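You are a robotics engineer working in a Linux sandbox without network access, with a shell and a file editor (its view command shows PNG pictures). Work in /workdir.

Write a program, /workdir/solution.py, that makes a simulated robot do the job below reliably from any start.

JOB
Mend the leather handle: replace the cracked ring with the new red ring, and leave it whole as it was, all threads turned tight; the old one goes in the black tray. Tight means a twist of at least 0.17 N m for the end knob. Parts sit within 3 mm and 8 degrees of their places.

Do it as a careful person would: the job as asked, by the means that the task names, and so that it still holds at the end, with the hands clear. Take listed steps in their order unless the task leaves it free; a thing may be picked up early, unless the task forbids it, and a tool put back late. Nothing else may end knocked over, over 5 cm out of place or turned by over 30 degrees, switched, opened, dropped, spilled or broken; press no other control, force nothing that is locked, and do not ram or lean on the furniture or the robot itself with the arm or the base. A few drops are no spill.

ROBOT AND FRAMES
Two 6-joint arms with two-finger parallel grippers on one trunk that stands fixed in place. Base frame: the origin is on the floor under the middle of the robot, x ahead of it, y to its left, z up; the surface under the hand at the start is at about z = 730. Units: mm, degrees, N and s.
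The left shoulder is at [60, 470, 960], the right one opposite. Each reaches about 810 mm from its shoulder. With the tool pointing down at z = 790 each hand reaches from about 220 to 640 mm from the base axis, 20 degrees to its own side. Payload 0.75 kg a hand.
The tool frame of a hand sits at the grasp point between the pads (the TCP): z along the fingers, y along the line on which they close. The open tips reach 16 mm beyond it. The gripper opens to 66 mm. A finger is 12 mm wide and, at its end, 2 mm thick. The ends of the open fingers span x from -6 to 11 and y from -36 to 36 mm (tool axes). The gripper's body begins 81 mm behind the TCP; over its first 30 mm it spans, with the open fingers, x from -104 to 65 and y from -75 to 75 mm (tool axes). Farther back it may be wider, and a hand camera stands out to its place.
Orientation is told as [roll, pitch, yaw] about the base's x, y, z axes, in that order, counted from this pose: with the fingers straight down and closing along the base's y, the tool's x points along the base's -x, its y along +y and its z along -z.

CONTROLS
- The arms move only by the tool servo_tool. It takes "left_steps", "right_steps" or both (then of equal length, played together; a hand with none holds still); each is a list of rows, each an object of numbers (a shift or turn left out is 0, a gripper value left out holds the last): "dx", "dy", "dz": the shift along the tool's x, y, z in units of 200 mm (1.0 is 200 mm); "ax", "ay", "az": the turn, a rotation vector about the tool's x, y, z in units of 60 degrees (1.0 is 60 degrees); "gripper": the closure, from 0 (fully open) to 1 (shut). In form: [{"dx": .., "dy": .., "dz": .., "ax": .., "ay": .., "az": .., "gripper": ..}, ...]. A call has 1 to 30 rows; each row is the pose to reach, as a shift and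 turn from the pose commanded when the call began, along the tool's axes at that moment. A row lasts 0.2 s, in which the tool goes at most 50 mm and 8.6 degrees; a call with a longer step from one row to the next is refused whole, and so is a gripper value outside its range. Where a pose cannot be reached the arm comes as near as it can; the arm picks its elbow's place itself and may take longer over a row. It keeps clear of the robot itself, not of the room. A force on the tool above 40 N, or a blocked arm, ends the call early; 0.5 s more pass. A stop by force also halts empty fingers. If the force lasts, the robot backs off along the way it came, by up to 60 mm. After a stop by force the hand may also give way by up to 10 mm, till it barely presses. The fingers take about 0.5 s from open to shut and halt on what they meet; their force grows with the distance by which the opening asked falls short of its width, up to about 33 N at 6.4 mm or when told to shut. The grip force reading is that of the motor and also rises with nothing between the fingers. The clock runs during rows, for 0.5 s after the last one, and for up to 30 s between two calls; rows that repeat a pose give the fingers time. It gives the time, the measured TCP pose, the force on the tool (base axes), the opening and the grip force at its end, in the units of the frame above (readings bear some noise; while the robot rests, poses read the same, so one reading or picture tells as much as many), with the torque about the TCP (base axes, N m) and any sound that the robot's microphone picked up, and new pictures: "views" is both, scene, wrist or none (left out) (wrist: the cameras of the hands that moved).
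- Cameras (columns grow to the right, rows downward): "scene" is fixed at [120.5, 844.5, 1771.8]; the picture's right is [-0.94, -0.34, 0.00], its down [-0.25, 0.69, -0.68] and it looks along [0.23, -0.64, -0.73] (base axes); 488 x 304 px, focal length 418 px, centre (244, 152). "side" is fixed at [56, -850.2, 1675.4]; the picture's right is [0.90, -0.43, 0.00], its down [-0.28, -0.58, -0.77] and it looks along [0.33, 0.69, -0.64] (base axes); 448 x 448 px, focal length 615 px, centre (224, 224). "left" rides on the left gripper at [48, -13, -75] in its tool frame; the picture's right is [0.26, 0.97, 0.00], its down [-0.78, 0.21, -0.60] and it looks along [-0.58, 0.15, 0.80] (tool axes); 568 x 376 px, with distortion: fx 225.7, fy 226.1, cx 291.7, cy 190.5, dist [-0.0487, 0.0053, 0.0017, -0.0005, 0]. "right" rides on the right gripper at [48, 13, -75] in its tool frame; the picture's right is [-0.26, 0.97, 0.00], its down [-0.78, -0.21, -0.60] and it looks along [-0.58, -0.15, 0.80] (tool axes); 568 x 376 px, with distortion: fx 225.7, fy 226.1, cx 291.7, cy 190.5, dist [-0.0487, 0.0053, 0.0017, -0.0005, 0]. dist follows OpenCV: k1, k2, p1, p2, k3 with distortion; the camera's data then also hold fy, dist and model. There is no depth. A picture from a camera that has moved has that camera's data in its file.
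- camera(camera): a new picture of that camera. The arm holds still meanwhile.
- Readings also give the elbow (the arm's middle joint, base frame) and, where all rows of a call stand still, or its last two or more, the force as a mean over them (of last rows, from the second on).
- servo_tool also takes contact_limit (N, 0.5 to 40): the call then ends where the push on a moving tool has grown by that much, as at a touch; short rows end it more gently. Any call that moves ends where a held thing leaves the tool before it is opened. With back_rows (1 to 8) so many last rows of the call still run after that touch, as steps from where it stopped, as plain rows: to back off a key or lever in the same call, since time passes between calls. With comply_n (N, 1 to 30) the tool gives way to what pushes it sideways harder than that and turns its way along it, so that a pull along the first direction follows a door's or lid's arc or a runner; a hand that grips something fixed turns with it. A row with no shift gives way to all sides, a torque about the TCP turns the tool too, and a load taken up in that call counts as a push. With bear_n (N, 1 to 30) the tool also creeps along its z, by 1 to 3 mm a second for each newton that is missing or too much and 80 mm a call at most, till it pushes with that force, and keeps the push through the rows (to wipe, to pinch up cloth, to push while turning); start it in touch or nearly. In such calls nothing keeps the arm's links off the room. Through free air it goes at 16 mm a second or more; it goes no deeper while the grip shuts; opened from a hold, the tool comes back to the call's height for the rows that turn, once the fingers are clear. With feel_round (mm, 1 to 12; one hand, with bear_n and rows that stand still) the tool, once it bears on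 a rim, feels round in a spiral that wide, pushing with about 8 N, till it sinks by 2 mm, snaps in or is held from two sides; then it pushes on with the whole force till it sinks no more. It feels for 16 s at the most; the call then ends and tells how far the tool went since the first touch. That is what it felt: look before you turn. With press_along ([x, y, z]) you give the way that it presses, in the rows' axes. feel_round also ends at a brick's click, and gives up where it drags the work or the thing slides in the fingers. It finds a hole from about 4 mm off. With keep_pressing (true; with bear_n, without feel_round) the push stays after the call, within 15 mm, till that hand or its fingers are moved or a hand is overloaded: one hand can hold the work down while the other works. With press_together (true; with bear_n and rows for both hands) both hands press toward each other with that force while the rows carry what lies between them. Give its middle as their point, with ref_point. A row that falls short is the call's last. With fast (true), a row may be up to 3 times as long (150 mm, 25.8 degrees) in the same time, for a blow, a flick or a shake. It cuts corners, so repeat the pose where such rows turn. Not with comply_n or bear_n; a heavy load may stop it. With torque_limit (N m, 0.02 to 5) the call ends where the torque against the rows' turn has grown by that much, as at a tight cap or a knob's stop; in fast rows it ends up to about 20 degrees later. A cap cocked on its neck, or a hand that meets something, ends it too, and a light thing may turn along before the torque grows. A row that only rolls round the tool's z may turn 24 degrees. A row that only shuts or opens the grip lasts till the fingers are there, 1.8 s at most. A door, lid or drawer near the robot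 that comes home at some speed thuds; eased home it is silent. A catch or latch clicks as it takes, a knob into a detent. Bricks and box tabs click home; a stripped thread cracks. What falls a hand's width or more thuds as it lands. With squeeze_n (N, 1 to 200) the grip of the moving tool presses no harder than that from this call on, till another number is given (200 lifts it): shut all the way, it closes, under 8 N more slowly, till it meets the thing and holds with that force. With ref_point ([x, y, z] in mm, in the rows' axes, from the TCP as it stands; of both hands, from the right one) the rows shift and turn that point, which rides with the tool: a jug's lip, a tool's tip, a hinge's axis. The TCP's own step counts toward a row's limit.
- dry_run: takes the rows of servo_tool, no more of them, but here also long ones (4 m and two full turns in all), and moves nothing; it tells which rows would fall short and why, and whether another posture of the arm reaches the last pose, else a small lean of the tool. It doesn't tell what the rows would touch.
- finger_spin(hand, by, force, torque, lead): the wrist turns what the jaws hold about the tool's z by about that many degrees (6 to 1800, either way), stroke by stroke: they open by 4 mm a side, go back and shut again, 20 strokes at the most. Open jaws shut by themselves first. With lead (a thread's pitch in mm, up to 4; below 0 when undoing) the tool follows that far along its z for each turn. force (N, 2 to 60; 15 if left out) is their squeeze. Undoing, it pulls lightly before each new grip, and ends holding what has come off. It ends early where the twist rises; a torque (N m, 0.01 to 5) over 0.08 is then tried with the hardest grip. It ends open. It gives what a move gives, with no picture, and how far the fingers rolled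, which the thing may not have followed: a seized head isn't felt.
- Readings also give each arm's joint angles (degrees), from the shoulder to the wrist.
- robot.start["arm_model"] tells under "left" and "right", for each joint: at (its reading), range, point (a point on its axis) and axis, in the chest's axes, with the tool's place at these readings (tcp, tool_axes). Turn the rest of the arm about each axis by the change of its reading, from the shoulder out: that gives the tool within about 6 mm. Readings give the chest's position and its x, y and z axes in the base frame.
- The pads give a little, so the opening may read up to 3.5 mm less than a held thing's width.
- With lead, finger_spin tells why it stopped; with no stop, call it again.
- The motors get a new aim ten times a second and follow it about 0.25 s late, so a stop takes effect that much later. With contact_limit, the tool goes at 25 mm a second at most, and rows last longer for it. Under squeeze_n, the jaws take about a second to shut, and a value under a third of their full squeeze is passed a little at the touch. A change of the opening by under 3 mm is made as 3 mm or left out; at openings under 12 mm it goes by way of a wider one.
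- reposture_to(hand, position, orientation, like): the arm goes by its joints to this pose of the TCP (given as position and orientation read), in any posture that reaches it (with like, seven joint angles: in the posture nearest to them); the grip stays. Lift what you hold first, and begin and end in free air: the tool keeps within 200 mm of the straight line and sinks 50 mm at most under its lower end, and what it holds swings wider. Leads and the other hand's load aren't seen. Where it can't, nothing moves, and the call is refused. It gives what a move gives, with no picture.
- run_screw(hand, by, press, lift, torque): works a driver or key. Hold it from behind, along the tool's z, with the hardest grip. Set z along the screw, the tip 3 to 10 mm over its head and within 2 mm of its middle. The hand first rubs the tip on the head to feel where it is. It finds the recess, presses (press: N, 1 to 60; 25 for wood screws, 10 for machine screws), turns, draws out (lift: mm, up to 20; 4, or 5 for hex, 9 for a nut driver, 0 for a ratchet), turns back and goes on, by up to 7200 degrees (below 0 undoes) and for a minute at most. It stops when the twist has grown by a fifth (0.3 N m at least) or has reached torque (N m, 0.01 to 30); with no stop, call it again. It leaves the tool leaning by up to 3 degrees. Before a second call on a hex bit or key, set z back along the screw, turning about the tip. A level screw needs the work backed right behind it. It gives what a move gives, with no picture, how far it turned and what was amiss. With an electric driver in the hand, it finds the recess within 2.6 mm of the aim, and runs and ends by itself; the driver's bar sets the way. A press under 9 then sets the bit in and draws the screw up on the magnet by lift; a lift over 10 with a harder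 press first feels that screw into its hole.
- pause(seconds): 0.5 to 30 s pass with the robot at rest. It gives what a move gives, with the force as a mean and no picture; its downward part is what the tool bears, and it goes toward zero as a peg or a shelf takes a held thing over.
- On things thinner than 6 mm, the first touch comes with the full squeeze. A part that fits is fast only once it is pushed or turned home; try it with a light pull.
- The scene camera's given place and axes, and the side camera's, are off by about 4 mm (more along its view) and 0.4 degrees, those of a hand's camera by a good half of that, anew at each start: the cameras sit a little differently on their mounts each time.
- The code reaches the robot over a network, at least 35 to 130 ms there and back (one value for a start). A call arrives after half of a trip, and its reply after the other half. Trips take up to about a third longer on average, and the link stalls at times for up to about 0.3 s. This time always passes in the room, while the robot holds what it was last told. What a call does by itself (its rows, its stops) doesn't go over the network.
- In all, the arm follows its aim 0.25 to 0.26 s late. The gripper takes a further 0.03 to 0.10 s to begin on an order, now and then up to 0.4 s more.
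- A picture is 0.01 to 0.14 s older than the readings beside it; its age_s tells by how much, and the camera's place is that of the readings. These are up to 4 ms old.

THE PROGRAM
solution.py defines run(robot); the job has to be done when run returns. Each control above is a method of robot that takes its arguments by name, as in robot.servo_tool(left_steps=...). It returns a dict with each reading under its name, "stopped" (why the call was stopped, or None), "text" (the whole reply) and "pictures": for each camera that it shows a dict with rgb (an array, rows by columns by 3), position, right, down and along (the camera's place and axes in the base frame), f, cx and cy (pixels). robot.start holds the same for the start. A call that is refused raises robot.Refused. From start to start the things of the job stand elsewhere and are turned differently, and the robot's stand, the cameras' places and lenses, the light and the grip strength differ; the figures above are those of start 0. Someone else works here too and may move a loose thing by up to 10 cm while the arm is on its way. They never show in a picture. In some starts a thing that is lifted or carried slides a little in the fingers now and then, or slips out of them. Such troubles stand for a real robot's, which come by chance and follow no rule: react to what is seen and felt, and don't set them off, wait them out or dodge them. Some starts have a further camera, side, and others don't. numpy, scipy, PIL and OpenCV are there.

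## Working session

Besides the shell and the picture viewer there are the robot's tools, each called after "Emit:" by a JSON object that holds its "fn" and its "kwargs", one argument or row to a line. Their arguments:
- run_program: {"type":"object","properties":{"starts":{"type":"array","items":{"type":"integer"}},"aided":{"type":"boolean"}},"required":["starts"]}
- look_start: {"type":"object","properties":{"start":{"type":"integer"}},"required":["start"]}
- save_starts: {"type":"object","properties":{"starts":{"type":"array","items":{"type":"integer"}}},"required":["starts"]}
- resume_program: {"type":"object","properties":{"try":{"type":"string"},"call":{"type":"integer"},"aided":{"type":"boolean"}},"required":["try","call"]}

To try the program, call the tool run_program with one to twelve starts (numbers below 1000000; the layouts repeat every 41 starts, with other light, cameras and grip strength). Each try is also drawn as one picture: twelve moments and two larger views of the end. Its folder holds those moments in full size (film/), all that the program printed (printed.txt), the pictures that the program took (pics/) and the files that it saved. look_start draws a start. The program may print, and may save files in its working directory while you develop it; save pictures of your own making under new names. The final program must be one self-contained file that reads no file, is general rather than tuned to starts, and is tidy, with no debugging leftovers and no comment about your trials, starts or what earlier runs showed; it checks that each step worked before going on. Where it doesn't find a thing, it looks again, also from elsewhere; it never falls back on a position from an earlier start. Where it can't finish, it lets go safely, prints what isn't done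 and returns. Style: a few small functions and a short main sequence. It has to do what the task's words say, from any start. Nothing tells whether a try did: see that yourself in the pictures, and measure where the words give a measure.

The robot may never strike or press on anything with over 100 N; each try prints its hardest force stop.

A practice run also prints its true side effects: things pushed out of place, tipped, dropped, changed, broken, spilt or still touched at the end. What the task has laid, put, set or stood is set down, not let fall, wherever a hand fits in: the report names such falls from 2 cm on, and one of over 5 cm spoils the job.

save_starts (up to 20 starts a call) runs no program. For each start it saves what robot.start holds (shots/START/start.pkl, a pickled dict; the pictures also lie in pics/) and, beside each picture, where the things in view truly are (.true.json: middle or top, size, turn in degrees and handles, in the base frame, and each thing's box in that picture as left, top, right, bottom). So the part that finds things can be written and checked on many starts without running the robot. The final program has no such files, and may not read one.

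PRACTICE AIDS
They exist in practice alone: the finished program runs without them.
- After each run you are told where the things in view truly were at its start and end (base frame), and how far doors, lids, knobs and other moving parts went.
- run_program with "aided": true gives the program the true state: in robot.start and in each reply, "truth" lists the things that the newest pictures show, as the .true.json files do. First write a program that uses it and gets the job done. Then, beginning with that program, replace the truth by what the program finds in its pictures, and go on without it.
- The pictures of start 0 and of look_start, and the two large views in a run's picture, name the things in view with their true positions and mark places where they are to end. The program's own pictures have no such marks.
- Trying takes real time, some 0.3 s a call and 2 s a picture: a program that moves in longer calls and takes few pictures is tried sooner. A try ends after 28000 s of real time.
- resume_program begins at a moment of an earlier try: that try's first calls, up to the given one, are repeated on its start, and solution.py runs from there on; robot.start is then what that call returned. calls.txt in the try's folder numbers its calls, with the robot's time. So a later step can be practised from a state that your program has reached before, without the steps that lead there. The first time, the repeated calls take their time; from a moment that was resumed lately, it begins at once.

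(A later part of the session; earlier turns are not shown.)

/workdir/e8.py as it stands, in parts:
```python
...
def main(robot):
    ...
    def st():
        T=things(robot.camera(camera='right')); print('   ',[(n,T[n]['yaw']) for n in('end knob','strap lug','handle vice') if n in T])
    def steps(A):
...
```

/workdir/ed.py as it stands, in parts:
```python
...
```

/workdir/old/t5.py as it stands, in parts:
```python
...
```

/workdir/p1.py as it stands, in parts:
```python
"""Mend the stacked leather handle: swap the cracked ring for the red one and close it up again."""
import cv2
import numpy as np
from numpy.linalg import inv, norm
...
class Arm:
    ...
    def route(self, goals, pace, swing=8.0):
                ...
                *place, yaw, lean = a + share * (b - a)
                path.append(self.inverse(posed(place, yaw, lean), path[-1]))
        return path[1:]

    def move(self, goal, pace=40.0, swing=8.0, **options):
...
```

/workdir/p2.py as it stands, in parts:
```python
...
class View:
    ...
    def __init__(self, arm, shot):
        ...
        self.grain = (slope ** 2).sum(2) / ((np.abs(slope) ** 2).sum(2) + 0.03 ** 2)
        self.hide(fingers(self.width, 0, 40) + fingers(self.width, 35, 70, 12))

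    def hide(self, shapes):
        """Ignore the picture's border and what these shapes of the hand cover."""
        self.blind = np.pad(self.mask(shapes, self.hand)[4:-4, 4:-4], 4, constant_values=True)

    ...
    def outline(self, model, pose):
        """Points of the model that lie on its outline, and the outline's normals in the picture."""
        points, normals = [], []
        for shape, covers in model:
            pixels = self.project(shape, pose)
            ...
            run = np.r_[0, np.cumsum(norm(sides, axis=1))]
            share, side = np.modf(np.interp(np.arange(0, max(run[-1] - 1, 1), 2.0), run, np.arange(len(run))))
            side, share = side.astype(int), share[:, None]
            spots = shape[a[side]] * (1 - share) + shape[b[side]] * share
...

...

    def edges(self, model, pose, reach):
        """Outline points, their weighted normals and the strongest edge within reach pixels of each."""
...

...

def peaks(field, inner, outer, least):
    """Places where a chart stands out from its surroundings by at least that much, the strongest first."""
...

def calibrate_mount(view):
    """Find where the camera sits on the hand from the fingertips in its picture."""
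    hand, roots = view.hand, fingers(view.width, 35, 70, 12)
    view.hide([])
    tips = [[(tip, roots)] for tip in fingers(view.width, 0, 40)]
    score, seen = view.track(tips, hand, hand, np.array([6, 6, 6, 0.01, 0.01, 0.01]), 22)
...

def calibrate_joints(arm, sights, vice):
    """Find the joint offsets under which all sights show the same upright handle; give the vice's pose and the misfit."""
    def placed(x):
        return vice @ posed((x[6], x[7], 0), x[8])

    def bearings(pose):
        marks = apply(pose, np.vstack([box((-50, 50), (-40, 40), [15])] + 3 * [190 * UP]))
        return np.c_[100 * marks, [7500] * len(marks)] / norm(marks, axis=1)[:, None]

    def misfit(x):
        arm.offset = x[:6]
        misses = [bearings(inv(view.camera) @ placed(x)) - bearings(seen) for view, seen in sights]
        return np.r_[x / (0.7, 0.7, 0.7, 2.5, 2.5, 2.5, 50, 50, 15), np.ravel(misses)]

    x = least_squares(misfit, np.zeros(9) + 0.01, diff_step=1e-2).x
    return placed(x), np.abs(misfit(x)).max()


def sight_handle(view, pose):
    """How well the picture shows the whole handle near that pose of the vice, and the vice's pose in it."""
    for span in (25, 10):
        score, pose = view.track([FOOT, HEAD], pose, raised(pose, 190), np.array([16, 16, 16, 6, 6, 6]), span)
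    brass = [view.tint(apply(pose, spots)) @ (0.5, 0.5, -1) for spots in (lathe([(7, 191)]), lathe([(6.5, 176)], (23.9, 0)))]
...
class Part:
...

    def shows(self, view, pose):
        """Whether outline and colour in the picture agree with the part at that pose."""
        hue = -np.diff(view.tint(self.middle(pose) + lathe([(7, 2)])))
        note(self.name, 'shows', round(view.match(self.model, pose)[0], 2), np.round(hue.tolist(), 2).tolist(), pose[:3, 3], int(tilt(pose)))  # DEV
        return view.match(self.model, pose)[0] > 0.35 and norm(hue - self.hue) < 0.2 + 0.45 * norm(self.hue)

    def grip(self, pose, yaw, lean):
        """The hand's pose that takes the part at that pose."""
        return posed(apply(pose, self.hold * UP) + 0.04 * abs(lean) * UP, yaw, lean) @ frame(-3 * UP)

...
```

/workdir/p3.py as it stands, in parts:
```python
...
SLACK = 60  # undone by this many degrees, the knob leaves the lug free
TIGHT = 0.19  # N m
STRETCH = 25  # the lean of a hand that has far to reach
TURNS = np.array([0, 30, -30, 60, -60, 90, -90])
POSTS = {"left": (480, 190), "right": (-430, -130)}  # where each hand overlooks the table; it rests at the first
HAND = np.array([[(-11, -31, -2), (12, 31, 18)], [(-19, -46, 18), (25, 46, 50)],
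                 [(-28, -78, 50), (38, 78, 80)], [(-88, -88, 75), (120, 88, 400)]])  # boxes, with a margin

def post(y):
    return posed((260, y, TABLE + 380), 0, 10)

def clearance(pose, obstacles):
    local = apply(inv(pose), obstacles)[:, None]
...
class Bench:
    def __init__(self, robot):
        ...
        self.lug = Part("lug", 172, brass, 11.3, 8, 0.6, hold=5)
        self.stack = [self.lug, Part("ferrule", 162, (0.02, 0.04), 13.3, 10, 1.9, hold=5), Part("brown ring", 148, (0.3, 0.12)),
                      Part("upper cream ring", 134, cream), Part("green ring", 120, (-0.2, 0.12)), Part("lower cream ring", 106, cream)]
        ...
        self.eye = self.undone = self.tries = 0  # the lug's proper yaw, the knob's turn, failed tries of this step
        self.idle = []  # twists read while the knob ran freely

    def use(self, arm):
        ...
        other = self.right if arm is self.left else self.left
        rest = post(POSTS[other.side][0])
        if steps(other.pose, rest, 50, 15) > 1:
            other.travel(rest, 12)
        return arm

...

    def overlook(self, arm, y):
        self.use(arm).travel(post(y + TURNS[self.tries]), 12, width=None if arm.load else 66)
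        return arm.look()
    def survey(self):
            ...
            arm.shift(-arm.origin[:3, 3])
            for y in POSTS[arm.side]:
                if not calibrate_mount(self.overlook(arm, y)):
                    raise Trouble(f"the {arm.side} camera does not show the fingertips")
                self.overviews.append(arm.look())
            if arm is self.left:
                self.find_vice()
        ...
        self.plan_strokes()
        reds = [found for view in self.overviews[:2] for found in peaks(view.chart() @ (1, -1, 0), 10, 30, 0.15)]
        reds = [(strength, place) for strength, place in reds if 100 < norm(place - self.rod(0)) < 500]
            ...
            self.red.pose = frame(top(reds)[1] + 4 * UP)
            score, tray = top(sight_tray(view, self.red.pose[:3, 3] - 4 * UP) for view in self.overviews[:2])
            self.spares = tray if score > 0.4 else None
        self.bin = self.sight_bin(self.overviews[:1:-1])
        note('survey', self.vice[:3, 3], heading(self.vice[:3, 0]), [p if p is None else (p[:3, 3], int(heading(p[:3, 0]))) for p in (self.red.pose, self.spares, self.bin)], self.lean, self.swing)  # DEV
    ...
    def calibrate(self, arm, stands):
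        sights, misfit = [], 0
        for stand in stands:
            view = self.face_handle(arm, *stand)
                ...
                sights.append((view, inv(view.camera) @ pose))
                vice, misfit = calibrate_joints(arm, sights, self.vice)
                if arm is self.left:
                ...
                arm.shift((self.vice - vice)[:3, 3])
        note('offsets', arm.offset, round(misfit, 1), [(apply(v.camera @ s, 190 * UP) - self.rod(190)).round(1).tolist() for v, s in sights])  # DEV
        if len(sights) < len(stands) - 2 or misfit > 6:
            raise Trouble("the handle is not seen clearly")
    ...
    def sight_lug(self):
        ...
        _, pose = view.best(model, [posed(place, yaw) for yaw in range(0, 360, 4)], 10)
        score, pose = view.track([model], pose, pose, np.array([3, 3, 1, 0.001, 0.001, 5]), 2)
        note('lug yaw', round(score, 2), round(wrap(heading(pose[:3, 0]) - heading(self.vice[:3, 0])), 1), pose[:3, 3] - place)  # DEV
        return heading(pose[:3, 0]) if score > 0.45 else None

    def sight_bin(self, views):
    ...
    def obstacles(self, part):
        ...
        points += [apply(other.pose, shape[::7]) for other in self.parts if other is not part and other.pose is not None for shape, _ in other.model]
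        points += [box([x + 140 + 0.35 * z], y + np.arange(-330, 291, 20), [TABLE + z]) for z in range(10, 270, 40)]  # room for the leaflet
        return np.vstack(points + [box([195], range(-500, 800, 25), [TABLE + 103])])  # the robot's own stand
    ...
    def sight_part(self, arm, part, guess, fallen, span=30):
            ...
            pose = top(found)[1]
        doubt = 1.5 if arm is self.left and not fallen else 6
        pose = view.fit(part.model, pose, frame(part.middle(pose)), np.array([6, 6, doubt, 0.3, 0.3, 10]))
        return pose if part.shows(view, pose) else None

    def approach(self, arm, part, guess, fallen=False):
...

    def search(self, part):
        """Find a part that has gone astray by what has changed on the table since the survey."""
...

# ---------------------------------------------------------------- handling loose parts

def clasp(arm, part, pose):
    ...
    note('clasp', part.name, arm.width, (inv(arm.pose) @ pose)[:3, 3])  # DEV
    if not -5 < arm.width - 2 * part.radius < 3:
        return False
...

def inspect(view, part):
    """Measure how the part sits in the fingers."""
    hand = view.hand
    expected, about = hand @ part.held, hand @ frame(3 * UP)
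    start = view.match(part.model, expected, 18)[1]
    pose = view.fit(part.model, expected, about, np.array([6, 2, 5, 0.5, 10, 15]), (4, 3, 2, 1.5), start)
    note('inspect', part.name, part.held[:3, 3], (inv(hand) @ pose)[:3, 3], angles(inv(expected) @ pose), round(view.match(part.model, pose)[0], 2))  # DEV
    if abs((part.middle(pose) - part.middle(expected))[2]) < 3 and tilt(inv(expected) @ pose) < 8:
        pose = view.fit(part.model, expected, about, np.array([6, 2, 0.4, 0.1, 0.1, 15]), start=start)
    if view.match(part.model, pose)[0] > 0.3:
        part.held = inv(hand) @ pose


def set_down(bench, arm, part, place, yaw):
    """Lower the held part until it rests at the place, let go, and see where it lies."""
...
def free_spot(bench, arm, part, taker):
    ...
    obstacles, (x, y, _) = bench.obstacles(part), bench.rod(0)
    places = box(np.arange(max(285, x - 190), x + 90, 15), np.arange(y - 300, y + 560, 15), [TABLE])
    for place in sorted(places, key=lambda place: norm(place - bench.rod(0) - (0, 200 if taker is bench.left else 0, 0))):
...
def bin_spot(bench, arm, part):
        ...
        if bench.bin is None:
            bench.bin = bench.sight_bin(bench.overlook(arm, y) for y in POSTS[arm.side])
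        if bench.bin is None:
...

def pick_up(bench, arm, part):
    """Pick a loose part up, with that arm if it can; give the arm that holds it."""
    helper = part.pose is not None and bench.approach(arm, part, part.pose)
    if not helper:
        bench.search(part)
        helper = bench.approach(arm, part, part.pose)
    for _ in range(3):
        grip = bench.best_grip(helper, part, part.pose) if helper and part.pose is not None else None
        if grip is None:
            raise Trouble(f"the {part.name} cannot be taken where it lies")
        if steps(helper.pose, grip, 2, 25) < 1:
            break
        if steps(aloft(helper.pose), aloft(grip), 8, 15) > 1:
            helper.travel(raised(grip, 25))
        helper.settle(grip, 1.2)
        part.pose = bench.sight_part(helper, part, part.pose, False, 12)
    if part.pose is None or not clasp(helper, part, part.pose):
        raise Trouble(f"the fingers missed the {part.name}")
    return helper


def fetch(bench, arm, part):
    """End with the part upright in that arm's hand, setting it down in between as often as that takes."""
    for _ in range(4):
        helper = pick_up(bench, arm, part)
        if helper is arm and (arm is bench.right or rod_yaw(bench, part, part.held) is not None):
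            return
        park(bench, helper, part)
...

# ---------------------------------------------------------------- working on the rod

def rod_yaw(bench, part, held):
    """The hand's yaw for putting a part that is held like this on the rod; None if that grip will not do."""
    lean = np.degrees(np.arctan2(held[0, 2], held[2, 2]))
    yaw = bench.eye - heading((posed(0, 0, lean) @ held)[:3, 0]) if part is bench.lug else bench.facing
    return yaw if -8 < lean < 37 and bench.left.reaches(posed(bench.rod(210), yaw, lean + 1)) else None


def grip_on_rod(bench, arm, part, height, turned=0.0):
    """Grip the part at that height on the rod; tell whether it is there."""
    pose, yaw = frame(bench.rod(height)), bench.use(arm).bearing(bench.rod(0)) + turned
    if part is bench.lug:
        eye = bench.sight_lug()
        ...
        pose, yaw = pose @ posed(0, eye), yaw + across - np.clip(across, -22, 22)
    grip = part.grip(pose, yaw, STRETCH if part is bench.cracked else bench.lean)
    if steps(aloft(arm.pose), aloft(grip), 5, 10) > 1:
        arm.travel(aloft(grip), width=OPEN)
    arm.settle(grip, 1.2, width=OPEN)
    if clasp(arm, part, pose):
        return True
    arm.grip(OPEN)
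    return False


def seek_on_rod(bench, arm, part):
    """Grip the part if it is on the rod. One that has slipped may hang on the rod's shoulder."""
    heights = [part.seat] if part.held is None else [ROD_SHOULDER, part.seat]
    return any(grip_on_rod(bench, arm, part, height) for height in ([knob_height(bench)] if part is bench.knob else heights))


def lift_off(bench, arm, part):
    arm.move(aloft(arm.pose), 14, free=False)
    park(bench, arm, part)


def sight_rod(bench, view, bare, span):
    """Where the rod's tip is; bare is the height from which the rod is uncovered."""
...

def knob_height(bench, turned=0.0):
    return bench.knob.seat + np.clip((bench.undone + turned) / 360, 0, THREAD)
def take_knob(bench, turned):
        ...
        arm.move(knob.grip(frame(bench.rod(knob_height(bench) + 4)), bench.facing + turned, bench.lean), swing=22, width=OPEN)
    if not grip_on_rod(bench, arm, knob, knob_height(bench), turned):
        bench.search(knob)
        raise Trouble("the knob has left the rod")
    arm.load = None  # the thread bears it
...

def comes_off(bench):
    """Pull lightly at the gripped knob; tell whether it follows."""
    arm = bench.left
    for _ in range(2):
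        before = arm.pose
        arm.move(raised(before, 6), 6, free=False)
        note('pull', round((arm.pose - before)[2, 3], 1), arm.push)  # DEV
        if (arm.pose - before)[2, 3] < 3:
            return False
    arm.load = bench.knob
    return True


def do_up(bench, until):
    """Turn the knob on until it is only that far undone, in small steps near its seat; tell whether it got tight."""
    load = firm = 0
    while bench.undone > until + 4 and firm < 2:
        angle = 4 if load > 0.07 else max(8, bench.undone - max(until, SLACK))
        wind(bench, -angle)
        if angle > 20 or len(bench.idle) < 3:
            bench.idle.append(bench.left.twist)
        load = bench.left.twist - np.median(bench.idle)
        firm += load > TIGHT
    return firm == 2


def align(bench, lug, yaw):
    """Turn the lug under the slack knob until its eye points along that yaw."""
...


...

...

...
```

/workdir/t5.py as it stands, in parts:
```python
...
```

View /workdir/v/a.png

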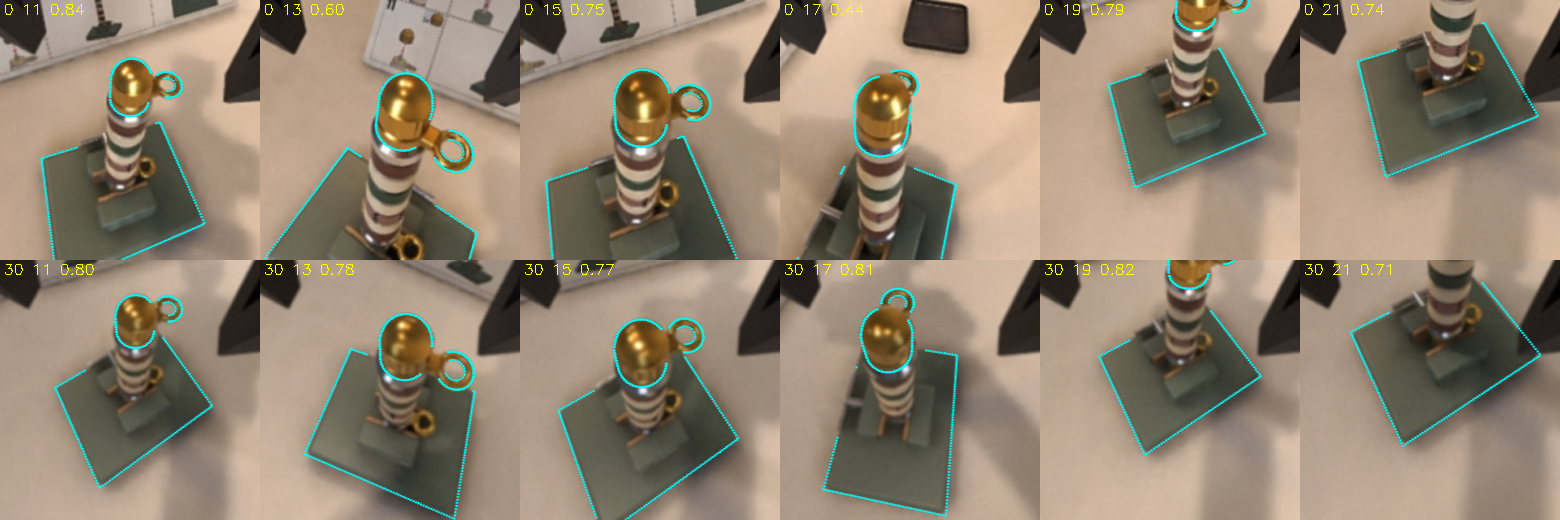

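```bash
cd /workdir && cat > t8.py <<'EOF'
import re,sys,glob
for run in sys.argv[1:]:
    t=open(f'runs/{run}/notes.txt').read()
    if 'STEP screw_on' not in t: continue
    t=t[t.index('STEP screw_on'):]; out=[]; big=[]
    for l in t.split('\n'):
        w=l.split()
        if len(w)>3 and w[1]=='wind':
            if int(w[2])<-20 and not out: big.append(float(w[4]))
            else: out.append((f'({w[3]})' if not out or out[-1][0]=='L' or int(w[2])>0 else '')+str(round(float(w[4])*100)))
        if len(w)>3 and w[1:3]==['lug','yaw']: out.append('L'+w[4])
        if len(w)>3 and w[1]=='clasp' and out and w[2]=='knob' and out[-1][0]!='L': out.append('|')
    print(run[4:],'ref',re.search(r'lug yaw \S+ (\S+)',open(f'runs/{run}/notes.txt').read())[1],'idle',min(big),sorted(big)[len(big)//2],max(big),*out[:70])
EOF
python3 t8.py 014_start{0,53,2,3,30}; grep -A12 "\[373\] leads" runs/014_start4/notes.txt | cut -c1-100 | tail -11 | head -5; python3 tl.py 014_start4 373 377 | cut -c1-150
```

```text
start0 ref -0.7 idle -0.04 0.04 0.11 L-17.9 L-18.4 L2.6 L2.9 L-0.5 (52)0 1 4 9 9 11 8 15 30 35 L-1.7
start53 ref -0.8 idle -0.02 0.03 0.06 (1440)3 | 1 | 0 | -2 | 4 | 1 | 1 | -4 | 6 | 8 | -1 | 1 | 5 | -2 | 0 L3.1 L3.0 L-1.0 (51)-3 -1 0 2 6 9 14 21 20 24 L-2.3
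start2 ref -0.4 idle -0.05 0.0 0.07 (1189)5 2 | 0 | 5 | -1 | 1 | -2 | 0 | -2 | -3 | 6 L3.1 L2.6 L-1.9 (52)-2 1 5 8 6 6 10 20 25 L-3.2
start3 ref -0.5 idle 0.02 0.05 0.1 L-2.0 (52)8 7 9 2 7 4 10 9 16 13 19 19 20 30 34 L-3.2
start30 ref -1.1 idle 0.01 0.04 0.09 L-11.0 L-10.5 L0.1 (53)13 8 9 9 8 11 10 9 9 9 12 9 16 22 20 30 28 L-2.2
[376] TROUBLE the left arm cannot reach [388. -24. 952.]
[376] STEP put_on ['ferrule'] 874.3
[376] TROUBLE the left arm cannot reach [388. -24. 952.]
[376] STEP put_on ['ferrule'] 874.3
[376] TROUBLE the left arm cannot reach [388. -24. 952.]
373 look<search<pick_up<fetch<put_
374 r 867 settle<travel<use<appr [ 261.2 -431.  1110. ] 0 err [ 1.2 -1.   0. ] F [ 0 -1  1] 0.05 w 65.7
375 l 874 settle<travel<approach [391.2 -19.4 779.4] -67 err [-1.3  1.6 -2.7] F [0 1 1] -0.03 w 41.9
376 look<sight_part<approach<searc
377 l 881 settle<travel<use<with [ 261.7  478.5 1111.6] 0 err [ 1.7 -1.5  1.6] F [0 0 1] -0.04 w 41.9
```

```bash
cd /workdir && cat > e.py <<'EOF'
from ed import Ed
e=Ed('p1.py')
e.rep('import cv2\n','from contextlib import suppress\n\nimport cv2\n')
e.rep('''                path.append(self.inverse(posed(place, yaw, lean), path[-1]))
        return path[1:]
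''','''                with suppress(Trouble):  # a stretch beyond reach is cut short
                    path.append(self.inverse(posed(place, yaw, lean), path[-1]))
        return path[1:-1] + [self.inverse(posed(place, yaw, lean), path[-1])]
''')
e.save()
e=Ed('p2.py')
e.rep('''            share, side = np.modf(np.interp(np.arange(0, max(run[-1] - 1, 1), 2.0), run, np.arange(len(run))))
''','''            if run[-1] < 2:
                continue
            share, side = np.modf(np.interp(np.arange(0, run[-1] - 1, 2.0), run, np.arange(len(run))))
''')
e.rep('''        points, normals = [], []
        for shape, covers in model:''','''        points, normals = [np.zeros((1, 3))], [np.zeros((1, 2))]
        for shape, covers in model:''')
e.rep('''    def edges(self''','''    def encloses(self, model, pose):
        """How well the weakest quarter of the model's outline is borne out by the picture."""
        points, normals = self.outline(model, pose)
        pixels, ways = self.project(points[None], pose), normals @ (1, 1j)
        grain = self.sample(self.grain.real * ~self.blind, pixels) + 1j * self.sample(self.grain.imag * ~self.blind, pixels)
        support = (grain[0] * ways.conj() ** 2).real
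        quarters = (ways * np.exp(0.25j * np.pi * np.arange(8))[:, None]).real > 0.7
        return min(quarters @ support / (quarters.sum(1) + 1))

    def edges(self''')
e.block('def peaks(','def calibrate_mount','''def relief(chart, inner, outer):
    """A chart's mean over a small square, less that over a large one."""
    sizes = [(int(2 * radius / CELL) | 1,) * 2 for radius in (inner, outer)]
    small, large = (cv2.blur(np.nan_to_num(chart), size) / np.maximum(cv2.blur(np.float32(np.isfinite(chart)), size), 0.5) for size in sizes)
    return small - large


def oddity(chart):
    return np.abs(chart.mean(2)) + norm(np.diff(chart), axis=2)


def peaks(field, inner, outer, least):
    """Places where a field stands out from its surroundings by at least that much, the strongest first."""
    contrast, found = relief(field, inner, outer), []
    while contrast.max() > least and len(found) < 16:
        place = GRID[np.unravel_index(contrast.argmax(), contrast.shape)]
        found.append((contrast.max(), place))
        contrast[norm(GRID - place, axis=2) < outer] = 0
    return found


''')
e.block('def calibrate_joints(','def sight_handle','''def calibrate_joints(arm, sights, vice):
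    """Find the joint offsets under which the sights show one upright handle; give the vice's pose and how many agree."""
    def placed(x):
        return vice @ posed((x[6], x[7], 0), x[8])

    def bearings(pose):
        marks = apply(pose, np.vstack([box((-50, 50), (-40, 40), [15])] + 3 * [190 * UP]))
        return np.ravel(np.c_[100 * marks, [7500] * len(marks)] / norm(marks, axis=1)[:, None])

    def misses(x):
        arm.offset = x[:6]
        return np.array([bearings(inv(view.camera) @ placed(x)) - bearings(seen) for view, seen in sights])

    x, trust = np.zeros(9), 1
    for _ in range(4):
        x = least_squares(lambda x: np.r_[x / (0.7, 0.7, 0.7, 2.5, 2.5, 2.5, 50, 50, 15), np.ravel(trust * misses(x))], x).x
        worst = np.abs(misses(x)).max(1, keepdims=True)
        trust = (1 + (worst / 1.6) ** 4) ** -0.5
    return placed(x), np.sum(worst < 3)


''')
e.block('    def shows(self','    def grip(self','''    def shows(self, view, pose):
        """Whether outline and colour in the picture agree with the part at that pose."""
        hue = -np.diff(view.tint(self.middle(pose) + lathe([(7, 2)])))
        leeway = 0.55 if self.name == "ferrule" else 0.2 + 0.45 * norm(self.hue)  # the ferrule mirrors its surroundings
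        note(self.name, 'shows', round(view.match(self.model, pose)[0], 2), round(view.encloses(self.model, pose), 2), np.round(hue.tolist(), 2).tolist(), pose[:3, 3], int(tilt(pose)))  # DEV
        return view.match(self.model, pose)[0] > 0.35 and norm(hue - self.hue) < leeway

''')
e.save()
e=Ed('p3.py')
e.rep('Part("ferrule", 162, (0.02, 0.04)','Part("ferrule", 162, (0.03, 0.06)')
e.rep('''        sights, misfit = [], 0
''','''        sights, agreeing = [], 0
''')
e.rep('vice, misfit = calibrate_joints','vice, agreeing = calibrate_joints')
e.rep('round(misfit, 1)','agreeing')
e.rep('if len(sights) < len(stands) - 2 or misfit > 6:','if agreeing < 0.6 * len(stands):')
e.block('def inspect(','def set_down','''def inspect(view, part):
    """Measure how the part sits in the fingers; it may have slid or turned there."""
    hand, about = view.hand, view.hand @ frame(part.middle(part.held))
    kept = view.track([part.model], hand @ part.held, about, np.array([4, 2, 0.05, 0.1, 0.1, 10]), 6)
    _, pose = view.best(part.model, [about @ posed(0, 0, lean) @ inv(about) @ hand @ part.held for lean in range(-64, 65, 8)], 18)
    slid = view.track([part.model], pose, about, np.array([6, 2, 5, 0.5, 10, 10]), 3)
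    note('inspect', part.name, part.held[:3, 3], *[(round(s, 2), (inv(hand) @ p - part.held)[:3, 3], angles(inv(hand) @ p @ inv(part.held))) for s, p in (kept, slid)])  # DEV
    score, pose = slid if slid[0] > kept[0] + 0.1 else kept
    if score > 0.3:
        part.held = inv(hand) @ pose


''')
e.save()
EOF
python3 e.py; cat > t6.py <<'EOF'
from tl import *
import tl,re
N=[]; tl.note=lambda *a:N.append(a)
names={'knob':'end knob','lug':'strap lug'}
res=[]
for run in sorted(os.listdir('runs')):
    if run[:3] not in('014',) and run!='012_start1': continue
    L=load(run); b=Bench(Fake(L)); P={p.name:p for p in b.parts}; out=[]
    for i,e in enumerate(L):
        if e['where'].startswith('look<thread') and L[i-1]['where'].startswith('send<play<settle<travel'):
            p=P[e['part']['name']]; p.held=e['part']['held']; inspect(view(L,i),p); k,s=N[-1][3:]
            res.append((p.name,k[0],s[0]-k[0],k[1][0]))
            if s[0]>k[0]+.07 or k[0]<.4 or abs(k[1][0])>1.5: out.append(f'{i} {p.name[:3]} {k[0]} {k[1]} {s[0]} {s[1]} {s[2][1]:.0f};')
    print(run[4:],re.sub(' +',' ',' '.join(out)))
for n in P:
    r=np.array([x[1:] for x in res if x[0]==n])
    if len(r): print(n,len(r),np.percentile(r*(100,100,1),[0,50,100],axis=0).T.ravel())
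EOF
python3 t6.py
```

```text
start1 
start0 
start10 
start16 
start2 389 fer 0.4 [ 0.1 -0.1 0. ] 0.52 [ 2.8 -3.4 3.7] 40;
start21 380 lug 0.51 [ 0.3 -0.1 -0. ] 0.63 [-1.2 -0.9 3.5] 4;
start3 340 lug 0.55 [0.7 0.7 0. ] 0.77 [-3.6 -0.4 6.3] 2;
start30 
start35 297 bro 0.46 [ 0.4 -0.6 -0. ] 0.94 [-5.1 0.1 -0.8] 43;
start4 
start5 
start53 376 low 0.51 [-0. -0.5 -0. ] 0.66 [ 2. -0.2 -3.1] -1;
start7 
knob 8 [79.  89.5 94.  -1.   0.   4.  -0.3 -0.1  0.3]
lug 8 [51.  72.  83.  -2.   1.5 22.  -0.4  0.4  0.8]
ferrule 9 [40.  64.  72.  -2.   0.  12.  -0.4  0.1  1.5]
brown ring 16 [46.  86.5 91.  -8.   0.5 48.  -1.2 -0.   1.4]
upper cream ring 13 [68.  80.  91.  -1.   1.   3.  -0.5  0.1  0.7]
green ring 11 [62.  86.  92.  -7.   1.   7.  -0.6 -0.2  0.8]
lower cream ring 11 [51.  79.  93.   0.   1.  15.  -0.2 -0.   0.4]
red ring 11 [77.  90.  91.   0.   2.   5.  -0.4  0.1  1.1]
```

```bash
cd /workdir && cat > e.py <<'EOF'
from ed import Ed
e=Ed('p3.py')
e.rep('kept[0] + 0.1 else','kept[0] + 0.14 else')
e.rep('TIGHT = 0.19  # N m','TIGHT = 0.17  # N m')
e.rep('''POSTS = {"left": (480, 190), "right": (-430, -130)}  # where each hand overlooks the table; it rests at the first
''','''POSTS = {side: [posed((x, middle + y, TABLE + 380), 0, lean) for x, y, lean in ((260, out, 10), (260, -out, 10), (290, 0, -12))]
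         for side, middle, out in (("left", 335, 145), ("right", -280, -150))}  # for overlooking the table; hands rest at the first
''')
e.block('def post(y):','def clearance','')
e.rep('''        rest = post(POSTS[other.side][0])
        if steps(other.pose, rest, 50, 15) > 1:
            other.travel(rest, 12)
''','''        if steps(other.pose, POSTS[other.side][0], 50, 15) > 1:
            other.travel(POSTS[other.side][0], 12)
''')
e.rep('''    def overlook(self, arm, y):
        self.use(arm).travel(post(y + TURNS[self.tries]), 12''','''    def overlook(self, arm, post):
        self.use(arm).travel(frame(TURNS[self.tries] * LEFT) @ post, 12''')
e.rep('''            for y in POSTS[arm.side]:
                if not calibrate_mount(self.overlook(arm, y)):
                    raise Trouble(f"the {arm.side} camera does not show the fingertips")
                self.overviews.append(arm.look())
''','''            views = [self.overlook(arm, post) for post in POSTS[arm.side]]
            if not any([calibrate_mount(view) for view in views]):
                raise Trouble(f"the {arm.side} camera does not show the fingertips")
            for view in views:
                view.hide_fingers()
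            self.overviews += views
''')
e.rep('for view in self.overviews[:2] for found','for view in self.overviews[:3] for found')
e.rep('for view in self.overviews[:2])','for view in self.overviews[:3])')
e.rep('self.overviews[:1:-1]','self.overviews[:2:-1]')
e.rep('bench.overlook(arm, y) for y in POSTS','bench.overlook(arm, post) for post in POSTS')
e.rep('''        self.idle = []  #''','''        self.blanks = []  # places where the part in question could not be picked up
        self.idle = []  #''')
e.rep('''        score, pose = view.track([model], pose, pose, np.array([3, 3, 1, 0.001, 0.001, 5]), 2)
''','''        score, pose = view.track([model], pose, pose, np.array([3, 3, 0.2, 0.001, 0.001, 5]), 2)
''')
e.rep('''        return heading(pose[:3, 0]) if score > 0.45 else None
''','''        if min(score, view.match(model[-2:], pose)[0]) < 0.45:
            return None
        self.follow(pose[:3, 3])
        return heading(pose[:3, 0])

    def follow(self, place):
        """The vice creeps as it is worked on: move it most of the way to where its rod was seen."""
        self.vice = frame((place - self.rod(0)) * (0.6, 0.6, 0)) @ self.vice
''')
e.rep('''box([x + 140 + 0.35 * z]''','''box([max(x + 140, 548) + 0.35 * z]''')
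e.rep('np.arange(max(285, x - 190), x + 90, 15)','np.arange(max(285, x - 190), x + 135, 10)')
e.rep('''        doubt = 1.5 if arm is self.left and not fallen else 6
        pose = view.fit(part.model, pose, frame(part.middle(pose)), np.array([6, 6, doubt, 0.3, 0.3, 10]))
        return pose if part.shows(view, pose) else None
''','''            fallen = True
        free, level = (view.fit(part.model, pose, frame(part.middle(pose)), np.array([6, 6, doubt, 0.3, 0.3, 10])) for doubt in (6, 0.01))
        pose = level if arm is self.left and abs((free - level)[2, 3]) < 8 else free
        return pose if part.shows(view, pose) and (not fallen or view.encloses(part.model, pose) > 0.1) else None
''')
e.block('    def search(self','# ---------------------------------------------------------------- handling','''    def leads(self, part, before):
        """Take an overview again; give the strength and place of each spot that may be the part."""
        self.use(before.arm).travel(before.hand, 1.5, width=66)
        view = before.arm.look()
        view.blind |= view.mask(HANDLE, self.vice)
        chart = view.chart()
        field = chart @ (1, -1, 0) if part is self.red else np.minimum(oddity(chart - before.chart()), oddity(relief(chart, 2, 34)))
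        return [(strength, place) for strength, place in peaks(field, 10, 26, 0.03) if norm(place[:2] - view.hand[:2, 3]) < 450]

    def search(self, part):
        """Find a part that has gone astray by what has changed on the table since the survey."""
        def accounted(place, margin):
            given_up = sum(norm((place - blank)[:2]) < margin for blank in self.blanks) > 2
            discarded = self.cracked.pose is not None and inside(self.bin, place, 140, 120)
            return given_up or discarded or any(norm((place - spot)[:2]) < margin for spot in known)

        part.pose = None
        known = [part.middle(other.pose) for other in self.parts if other.pose is not None]
        known += [] if self.lug.pose is None else [apply(self.lug.pose, EYE.mean(0))]
        for views in (self.overviews[:3], self.overviews[3:]):
            leads, tried = [lead for before in views for lead in self.leads(part, before)], []
            note('leads', part.name, [(round(float(s), 2), p[:2].tolist()) for s, p in sorted(leads, key=lambda found: -found[0]) if not accounted(p, 22)][:6])  # DEV
            for _, place in sorted(leads, key=lambda lead: -lead[0]):
                if len(tried) < 3 + self.tries and not accounted(place, 22) and all(norm(place - spot) > 20 for spot in tried):
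                    tried.append(place)
                    if self.approach(self.left, part, frame([*place[:2], self.floor(place)]), fallen=True):
                        if not accounted(part.middle(part.pose), 15):
                            return
                        part.pose = None
        raise Trouble(f"the {part.name} was not found")


''')
e.block('def pick_up(','def fetch(','''def pick_up(bench, arm, part):
    """Pick a loose part up, with that arm if it can; give the arm that holds it."""
    pose, part.pose = part.pose, None
    helper = pose is not None and bench.approach(arm, part, pose)
    if not helper:
        bench.search(part)
        bench.blanks.append(part.middle(part.pose))
        helper = bench.approach(arm, part, part.pose)
    for _ in range(3):
        grip = bench.best_grip(helper, part, part.pose) if helper and part.pose is not None else None
        if grip is None:
            raise Trouble(f"the {part.name} cannot be taken where it lies")
        grip = raised(grip, 0.04 * tilt(grip) - 0.5 * bench.tries)
        if steps(helper.pose, grip, 2, 25) < 1:
            break
        if steps(aloft(helper.pose), aloft(grip), 8, 15) > 1:
            helper.travel(raised(grip, 25))
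        helper.settle(grip, 1.2)
        part.pose = bench.sight_part(helper, part, part.pose, False, 12)
    pose, part.pose = part.pose, None
    if pose is None or not clasp(helper, part, pose):
        raise Trouble(f"the fingers missed the {part.name}")
    bench.blanks = []
    return helper


''')
e.rep('''    if not -5 < arm.width - 2 * part.radius < 3:''','''    if not -5 < arm.width - 2 * part.radius < 2.2:''')
e.rep('''    arm.settle(grip, 1.2, width=OPEN)
    if clasp(arm, part, pose):
        return True
    arm.grip(OPEN)
    return False
''','''    for _ in range(3 if part is bench.lug else 1):  # the lug is thin, and the ferrule under it is wider
        arm.settle(grip, 1.2, width=OPEN)
        if clasp(arm, part, pose):
            return True
        grip = raised(grip, 1.5 * np.sign(arm.width - 2 * part.radius))
        arm.grip(OPEN)
    return False
''')
e.block('def sight_rod(','def knob_height','''def sight_rod(bench, view, bare):
    """Note where the rod's tip is; bare is the height from which the rod is uncovered."""
    rod = [(lathe([(3, bare), (3, ROD_TOP - 1), (2.2, ROD_TOP)]), [lathe([(3, bare)])])]
    score, start = view.match(rod, bench.vice, 7)
    pose = view.fit(rod, bench.vice, frame(bench.rod(ROD_TOP)), np.array([1, 1, 0.05, 0.3, 0.3, 0.05]), (2, 1.5), start)
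    note('rod', round(score, 2), round(view.match(FOOT, bench.vice, 2)[0], 2), apply(pose, ROD_TOP * UP) - bench.rod(ROD_TOP))  # DEV
    if score > 0.4:
        bench.follow(apply(pose, ROD_TOP * UP))


def gap(bench, part, height):
    """How far the held part is above that height on the rod; endless if it is beside the rod."""
    offset = (bench.left.pose @ part.held)[:3, 3] - bench.rod(height)
    return offset[2] if norm(offset[:2]) < 6.5 else np.inf


def thread(bench, part):
    """Bring the held part's bore over the rod's tip and ease it on."""
    arm = bench.left
    for shift in (0, 1.5, -1.5):
        yaw = rod_yaw(bench, part, part.held)
        if yaw is not None:
            arm.travel(part.carried(apply(posed(bench.rod(ROD_TOP + 12), yaw), 21 * AHEAD), yaw), 2.5)
            view = arm.look()
            inspect(view, part)
            sight_rod(bench, view, part.seat)
            yaw = rod_yaw(bench, part, part.held)
        if yaw is None:
            raise Trouble(f"the {part.name} has shifted in the fingers")
        arm.settle(part.carried(apply(posed(bench.rod(ROD_TOP + 4), yaw), shift * AHEAD), yaw), 0.6)
        arm.press(14)
        note('thread', part.name, (arm.pose @ part.held)[:3, 3] - bench.rod(ROD_TOP), arm.push)  # DEV
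        if gap(bench, part, ROD_TOP) > -3.5:
            arm.feel(3)
            note('felt', part.name, (arm.pose @ part.held)[:3, 3] - bench.rod(ROD_TOP), arm.push)  # DEV
        if gap(bench, part, ROD_TOP) < -3:
            return
        arm.move(aloft(arm.pose), 10, free=False)
    raise Trouble(f"the {part.name} does not go onto the rod")


def seat(bench, part, height):
    """Slide the held part down the rod to that height, feeling round where it catches, and let go."""
    arm = bench.left
    for radius in (2, 3, 3, 0):
        arm.press(min(gap(bench, part, height), ROD_TOP - height) + 7)
        note('seat', part.name, round(gap(bench, part, height), 1), arm.push)  # DEV
        if gap(bench, part, height) < 2.2 or not radius:
            break
        arm.feel(radius)
    if part is bench.lug:  # its seat is too near the rod's shoulder for the height to tell whether it hangs there
        arm.feel(2)
    if abs(gap(bench, part, height)) > 6.5:
        raise Trouble(f"the {part.name} does not come to rest in its place")
    arm.grip(OPEN)


''')
e.block('def comes_off(','def align(','''def comes_off(bench):
    """Pull lightly at the gripped knob; tell whether it follows."""
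    arm, start = bench.left, bench.left.pose
    for _ in range(3):
        before = arm.pose
        arm.move(raised(before, 6), 6, free=False)
        note('pull', round((arm.pose - before)[2, 3], 1), arm.push)  # DEV
        if (arm.pose - before)[2, 3] < 1.8:
            arm.move(start, 6, free=False)
            return False
    arm.load = bench.knob
    return True


def do_up(bench, until):
    """Turn the knob on until it is only that far undone, in small steps near its seat; tell whether it got tight."""
    load = surplus = 0
    while bench.undone > until + 4:
        angle = 4 if load > 0.08 else max(8, bench.undone - max(until, SLACK))
        wind(bench, -angle)
        if angle > 20 or len(bench.idle) < 3:
            bench.idle.append(bench.left.twist)
        load = bench.left.twist - np.percentile(bench.idle, 65)
        surplus = max(0, surplus + max(load - TIGHT, -0.03))  # readings are rough: several have to tell the same
        if surplus > 0.18:
            return True
    return False


''')
e.rep('bench.undone > 360 * (THREAD - 1.5) and','bench.undone > 360 * THREAD and')
e.block('def take_off(','def discard','''def take_off(bench, part):
    if part.pose is None and seek_on_rod(bench, part):
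        lift_off(bench, part)
    elif part.pose is None:
        retrieve(bench, part)


''')
e.rep('''def lift_off(bench, arm, part):
    arm.move(aloft(arm.pose), 14, free=False)
    park(bench, arm, part)
''','''def lift_off(bench, part):
    bench.left.move(aloft(bench.left.pose), 14, free=False)
    park(bench, bench.left, part)
''')
e.rep('lift_off(bench, bench.left, knob)','lift_off(bench, knob)')
e.rep('''

# ---------------------------------------------------------------- working on the rod
''','''

def retrieve(bench, part):
    """Find a lost part and put it aside properly."""
    park(bench, pick_up(bench, bench.right if part is bench.cracked else bench.left, part), part)


# ---------------------------------------------------------------- working on the rod
''')
e.rep('''def grip_on_rod(bench, arm, part, height, turned=0.0):
    """Grip the part at that height on the rod; tell whether it is there."""
    pose, yaw = frame(bench.rod(height)), bench.use(arm).bearing(bench.rod(0)) + turned
''','''def grip_on_rod(bench, part, height, turned=0.0):
    """Grip the part at that height on the rod; tell whether it is there."""
    arm, pose, yaw = bench.use(bench.left), frame(bench.rod(height)), bench.facing + turned
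''')
e.rep('def seek_on_rod(bench, arm, part):','def seek_on_rod(bench, part):')
e.rep('any(grip_on_rod(bench, arm, part, height)','any(grip_on_rod(bench, part, height)')
e.rep('grip_on_rod(bench, arm, knob,','grip_on_rod(bench, knob,')
e.rep('grip_on_rod(bench, arm, lug,','grip_on_rod(bench, lug,')
e.rep('seek_on_rod(bench, bench.left, part)','seek_on_rod(bench, part)')
e.rep('''        bench.search(knob)
        raise''','''        retrieve(bench, knob)
        raise''')
e.rep('''STRETCH if part is bench.cracked else bench.lean)''','''max(bench.lean, STRETCH * (part is bench.cracked)))''')
e.rep('''    yaw = bench.eye
    if do_up''','''    yaw = bench.eye + 1.5
    if do_up''')
e.rep('abs(wrap(bench.eye - eye)) < 4.5','abs(wrap(bench.eye - eye)) < 3.5')
e.rep('''so the lug is set ahead by as much as it has missed."""''','''so the lug is set that much ahead."""''')
e.rep('def attempt(robot, bench,','def attempt(bench,')
e.rep('except (Trouble, robot.Refused) as trouble:','except Exception as trouble:')
e.rep("note('TROUBLE', trouble)","note('TROUBLE', trouble if isinstance(trouble, Trouble) else traceback.format_exc())")
e.rep('attempt(robot, bench, *plan[0])','attempt(bench, *plan[0])')
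e.rep('attempt(robot, bench, withdraw)','attempt(bench, withdraw)')
e.save()
e=Ed('p2.py')
e.rep('''        self.hide(fingers(self.width, 0, 40) + fingers(self.width, 35, 70, 12))

    def hide(self, shapes):
        """Ignore the picture's border and what these shapes of the hand cover."""
''','''        self.hide_fingers()

    def hide_fingers(self):
        """Ignore the picture's border and what the fingers cover."""
        shapes = fingers(self.width, 0, 40) + fingers(self.width, 35, 70, 12)
''')
e.rep('    view.hide([])\n','    view.blind[:] = False\n')
e.rep('posed(apply(pose, self.hold * UP) + 0.04 * abs(lean) * UP, yaw, lean)','posed(apply(pose, self.hold * UP), yaw, lean)')
e.save()
e=Ed('t5.py')
e.block("            if p is b.cracked and b.right.reaches","            if p is b.lug:","")
e.rep("25 if p is b.cracked else b.lean","max(b.lean,25*(p is b.cracked))")
e.rep("b.vice=frame(apply(posed(0,b.left.bearing(b.rod(0))),float(sys.argv[3])*AHEAD))@b.vice","b.vice=frame((float(sys.argv[3]),float(sys.argv[4]),0))@b.vice")
e.rep("    print(s,*out,round(time.process_time()-t0,1))","    print(s,*out,round(time.process_time()-t0,1),flush=True)")
e.save()
EOF
python3 e.py; cat > t5.sh <<'EOF'
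for o in "$@"; do python3 t5.py 0 40 $o > "/tmp/t5_$o.txt" & done; wait
for o in "$@"; do echo "== $o"; grep -E "UNREACH|NOGRIP|NOYAW|tight|no room|reach" "/tmp/t5_$o.txt" | sed -E 's/(kno|lug|fer|bro|upp|gre|low) \[[^]]*\] -?[0-9]+ //g' | cut -c1-200; done
EOF
bash t5.sh "0 0" "14 -14" "-14 -14" "14 14" "-14 14"; grep -oE "cra \[[^]]*\] -?[0-9]+ [0-9.s]*" "/tmp/t5_0 0.txt" | sed 's/cra//; s/  */ /g' | tr -d '\n'
```

```text
== 0 0
1 [373.  63.] 0 110        there is no room to set the cracked ring down 13.8
10 [384.   9.] 20 62        there is no room to set the cracked ring down 13.6
21 [370.   8.] 14 70        there is no room to set the cracked ring down 12.2
== 14 -14
1 [387.  49.] 8 90        there is no room to set the cracked ring down 13.6
21 [384.  -6.] 20 62        there is no room to set the cracked ring down 12.7
== -14 -14
1 [359.  49.] 0 110        there is no room to set the cracked ring down 12.0
10 [370.  -5.] 20 62        there is no room to set the cracked ring down 11.7
37 [388.  56.] 8 90        there is no room to set the cracked ring down 14.8
== 14 14
10 [398.  23.] 14 70        there is no room to set the cracked ring down 14.4
21 [384.  22.] 14 70        there is no room to set the cracked ring down 13.5
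== -14 14
1 [359.  77.] 0 110        there is no room to set the cracked ring down 12.3
10 [370.  23.] 14 70        there is no room to set the cracked ring down 11.4
 [-100 0] 60  [-100 -15] 60  [ -4 -135] 30 0.7s [ -32 -120] 90  [-116 0] -30  [ -2 -135] 30 0.6s [-107 -15] -30  [-110 0] -30  [ 2 -135] 60  [-100 0] 60  [-100 0] 60  [ -4 -135] 60  [-100 0] 60  [-96 -60] 0  [-100 -15] 60  [-90 -90] 0 1.1s [-110 -15] -30  [-100 -120] 0 3.9s [ -35 -120] 30  [-114 -15] -30  [ 0 -135] 30 0.6s [ 45 -120] 60  [-112 -15] -30  [ -50 -135] 0 3.1s [ -37 -120] 90  [ -4 -135] 60  [ 40 -120] 60  [ -40 -120] 90  [ 1 -135] 60  [-100 -60] -30 0.5s [ -90 -120] 0 3.3s [-107 -30] -30  [ -1 -135] 30 0.8s [-110 -30] -30  [-107 0] -30  [ -2 -135] 30  [-113 -15] -30 
```

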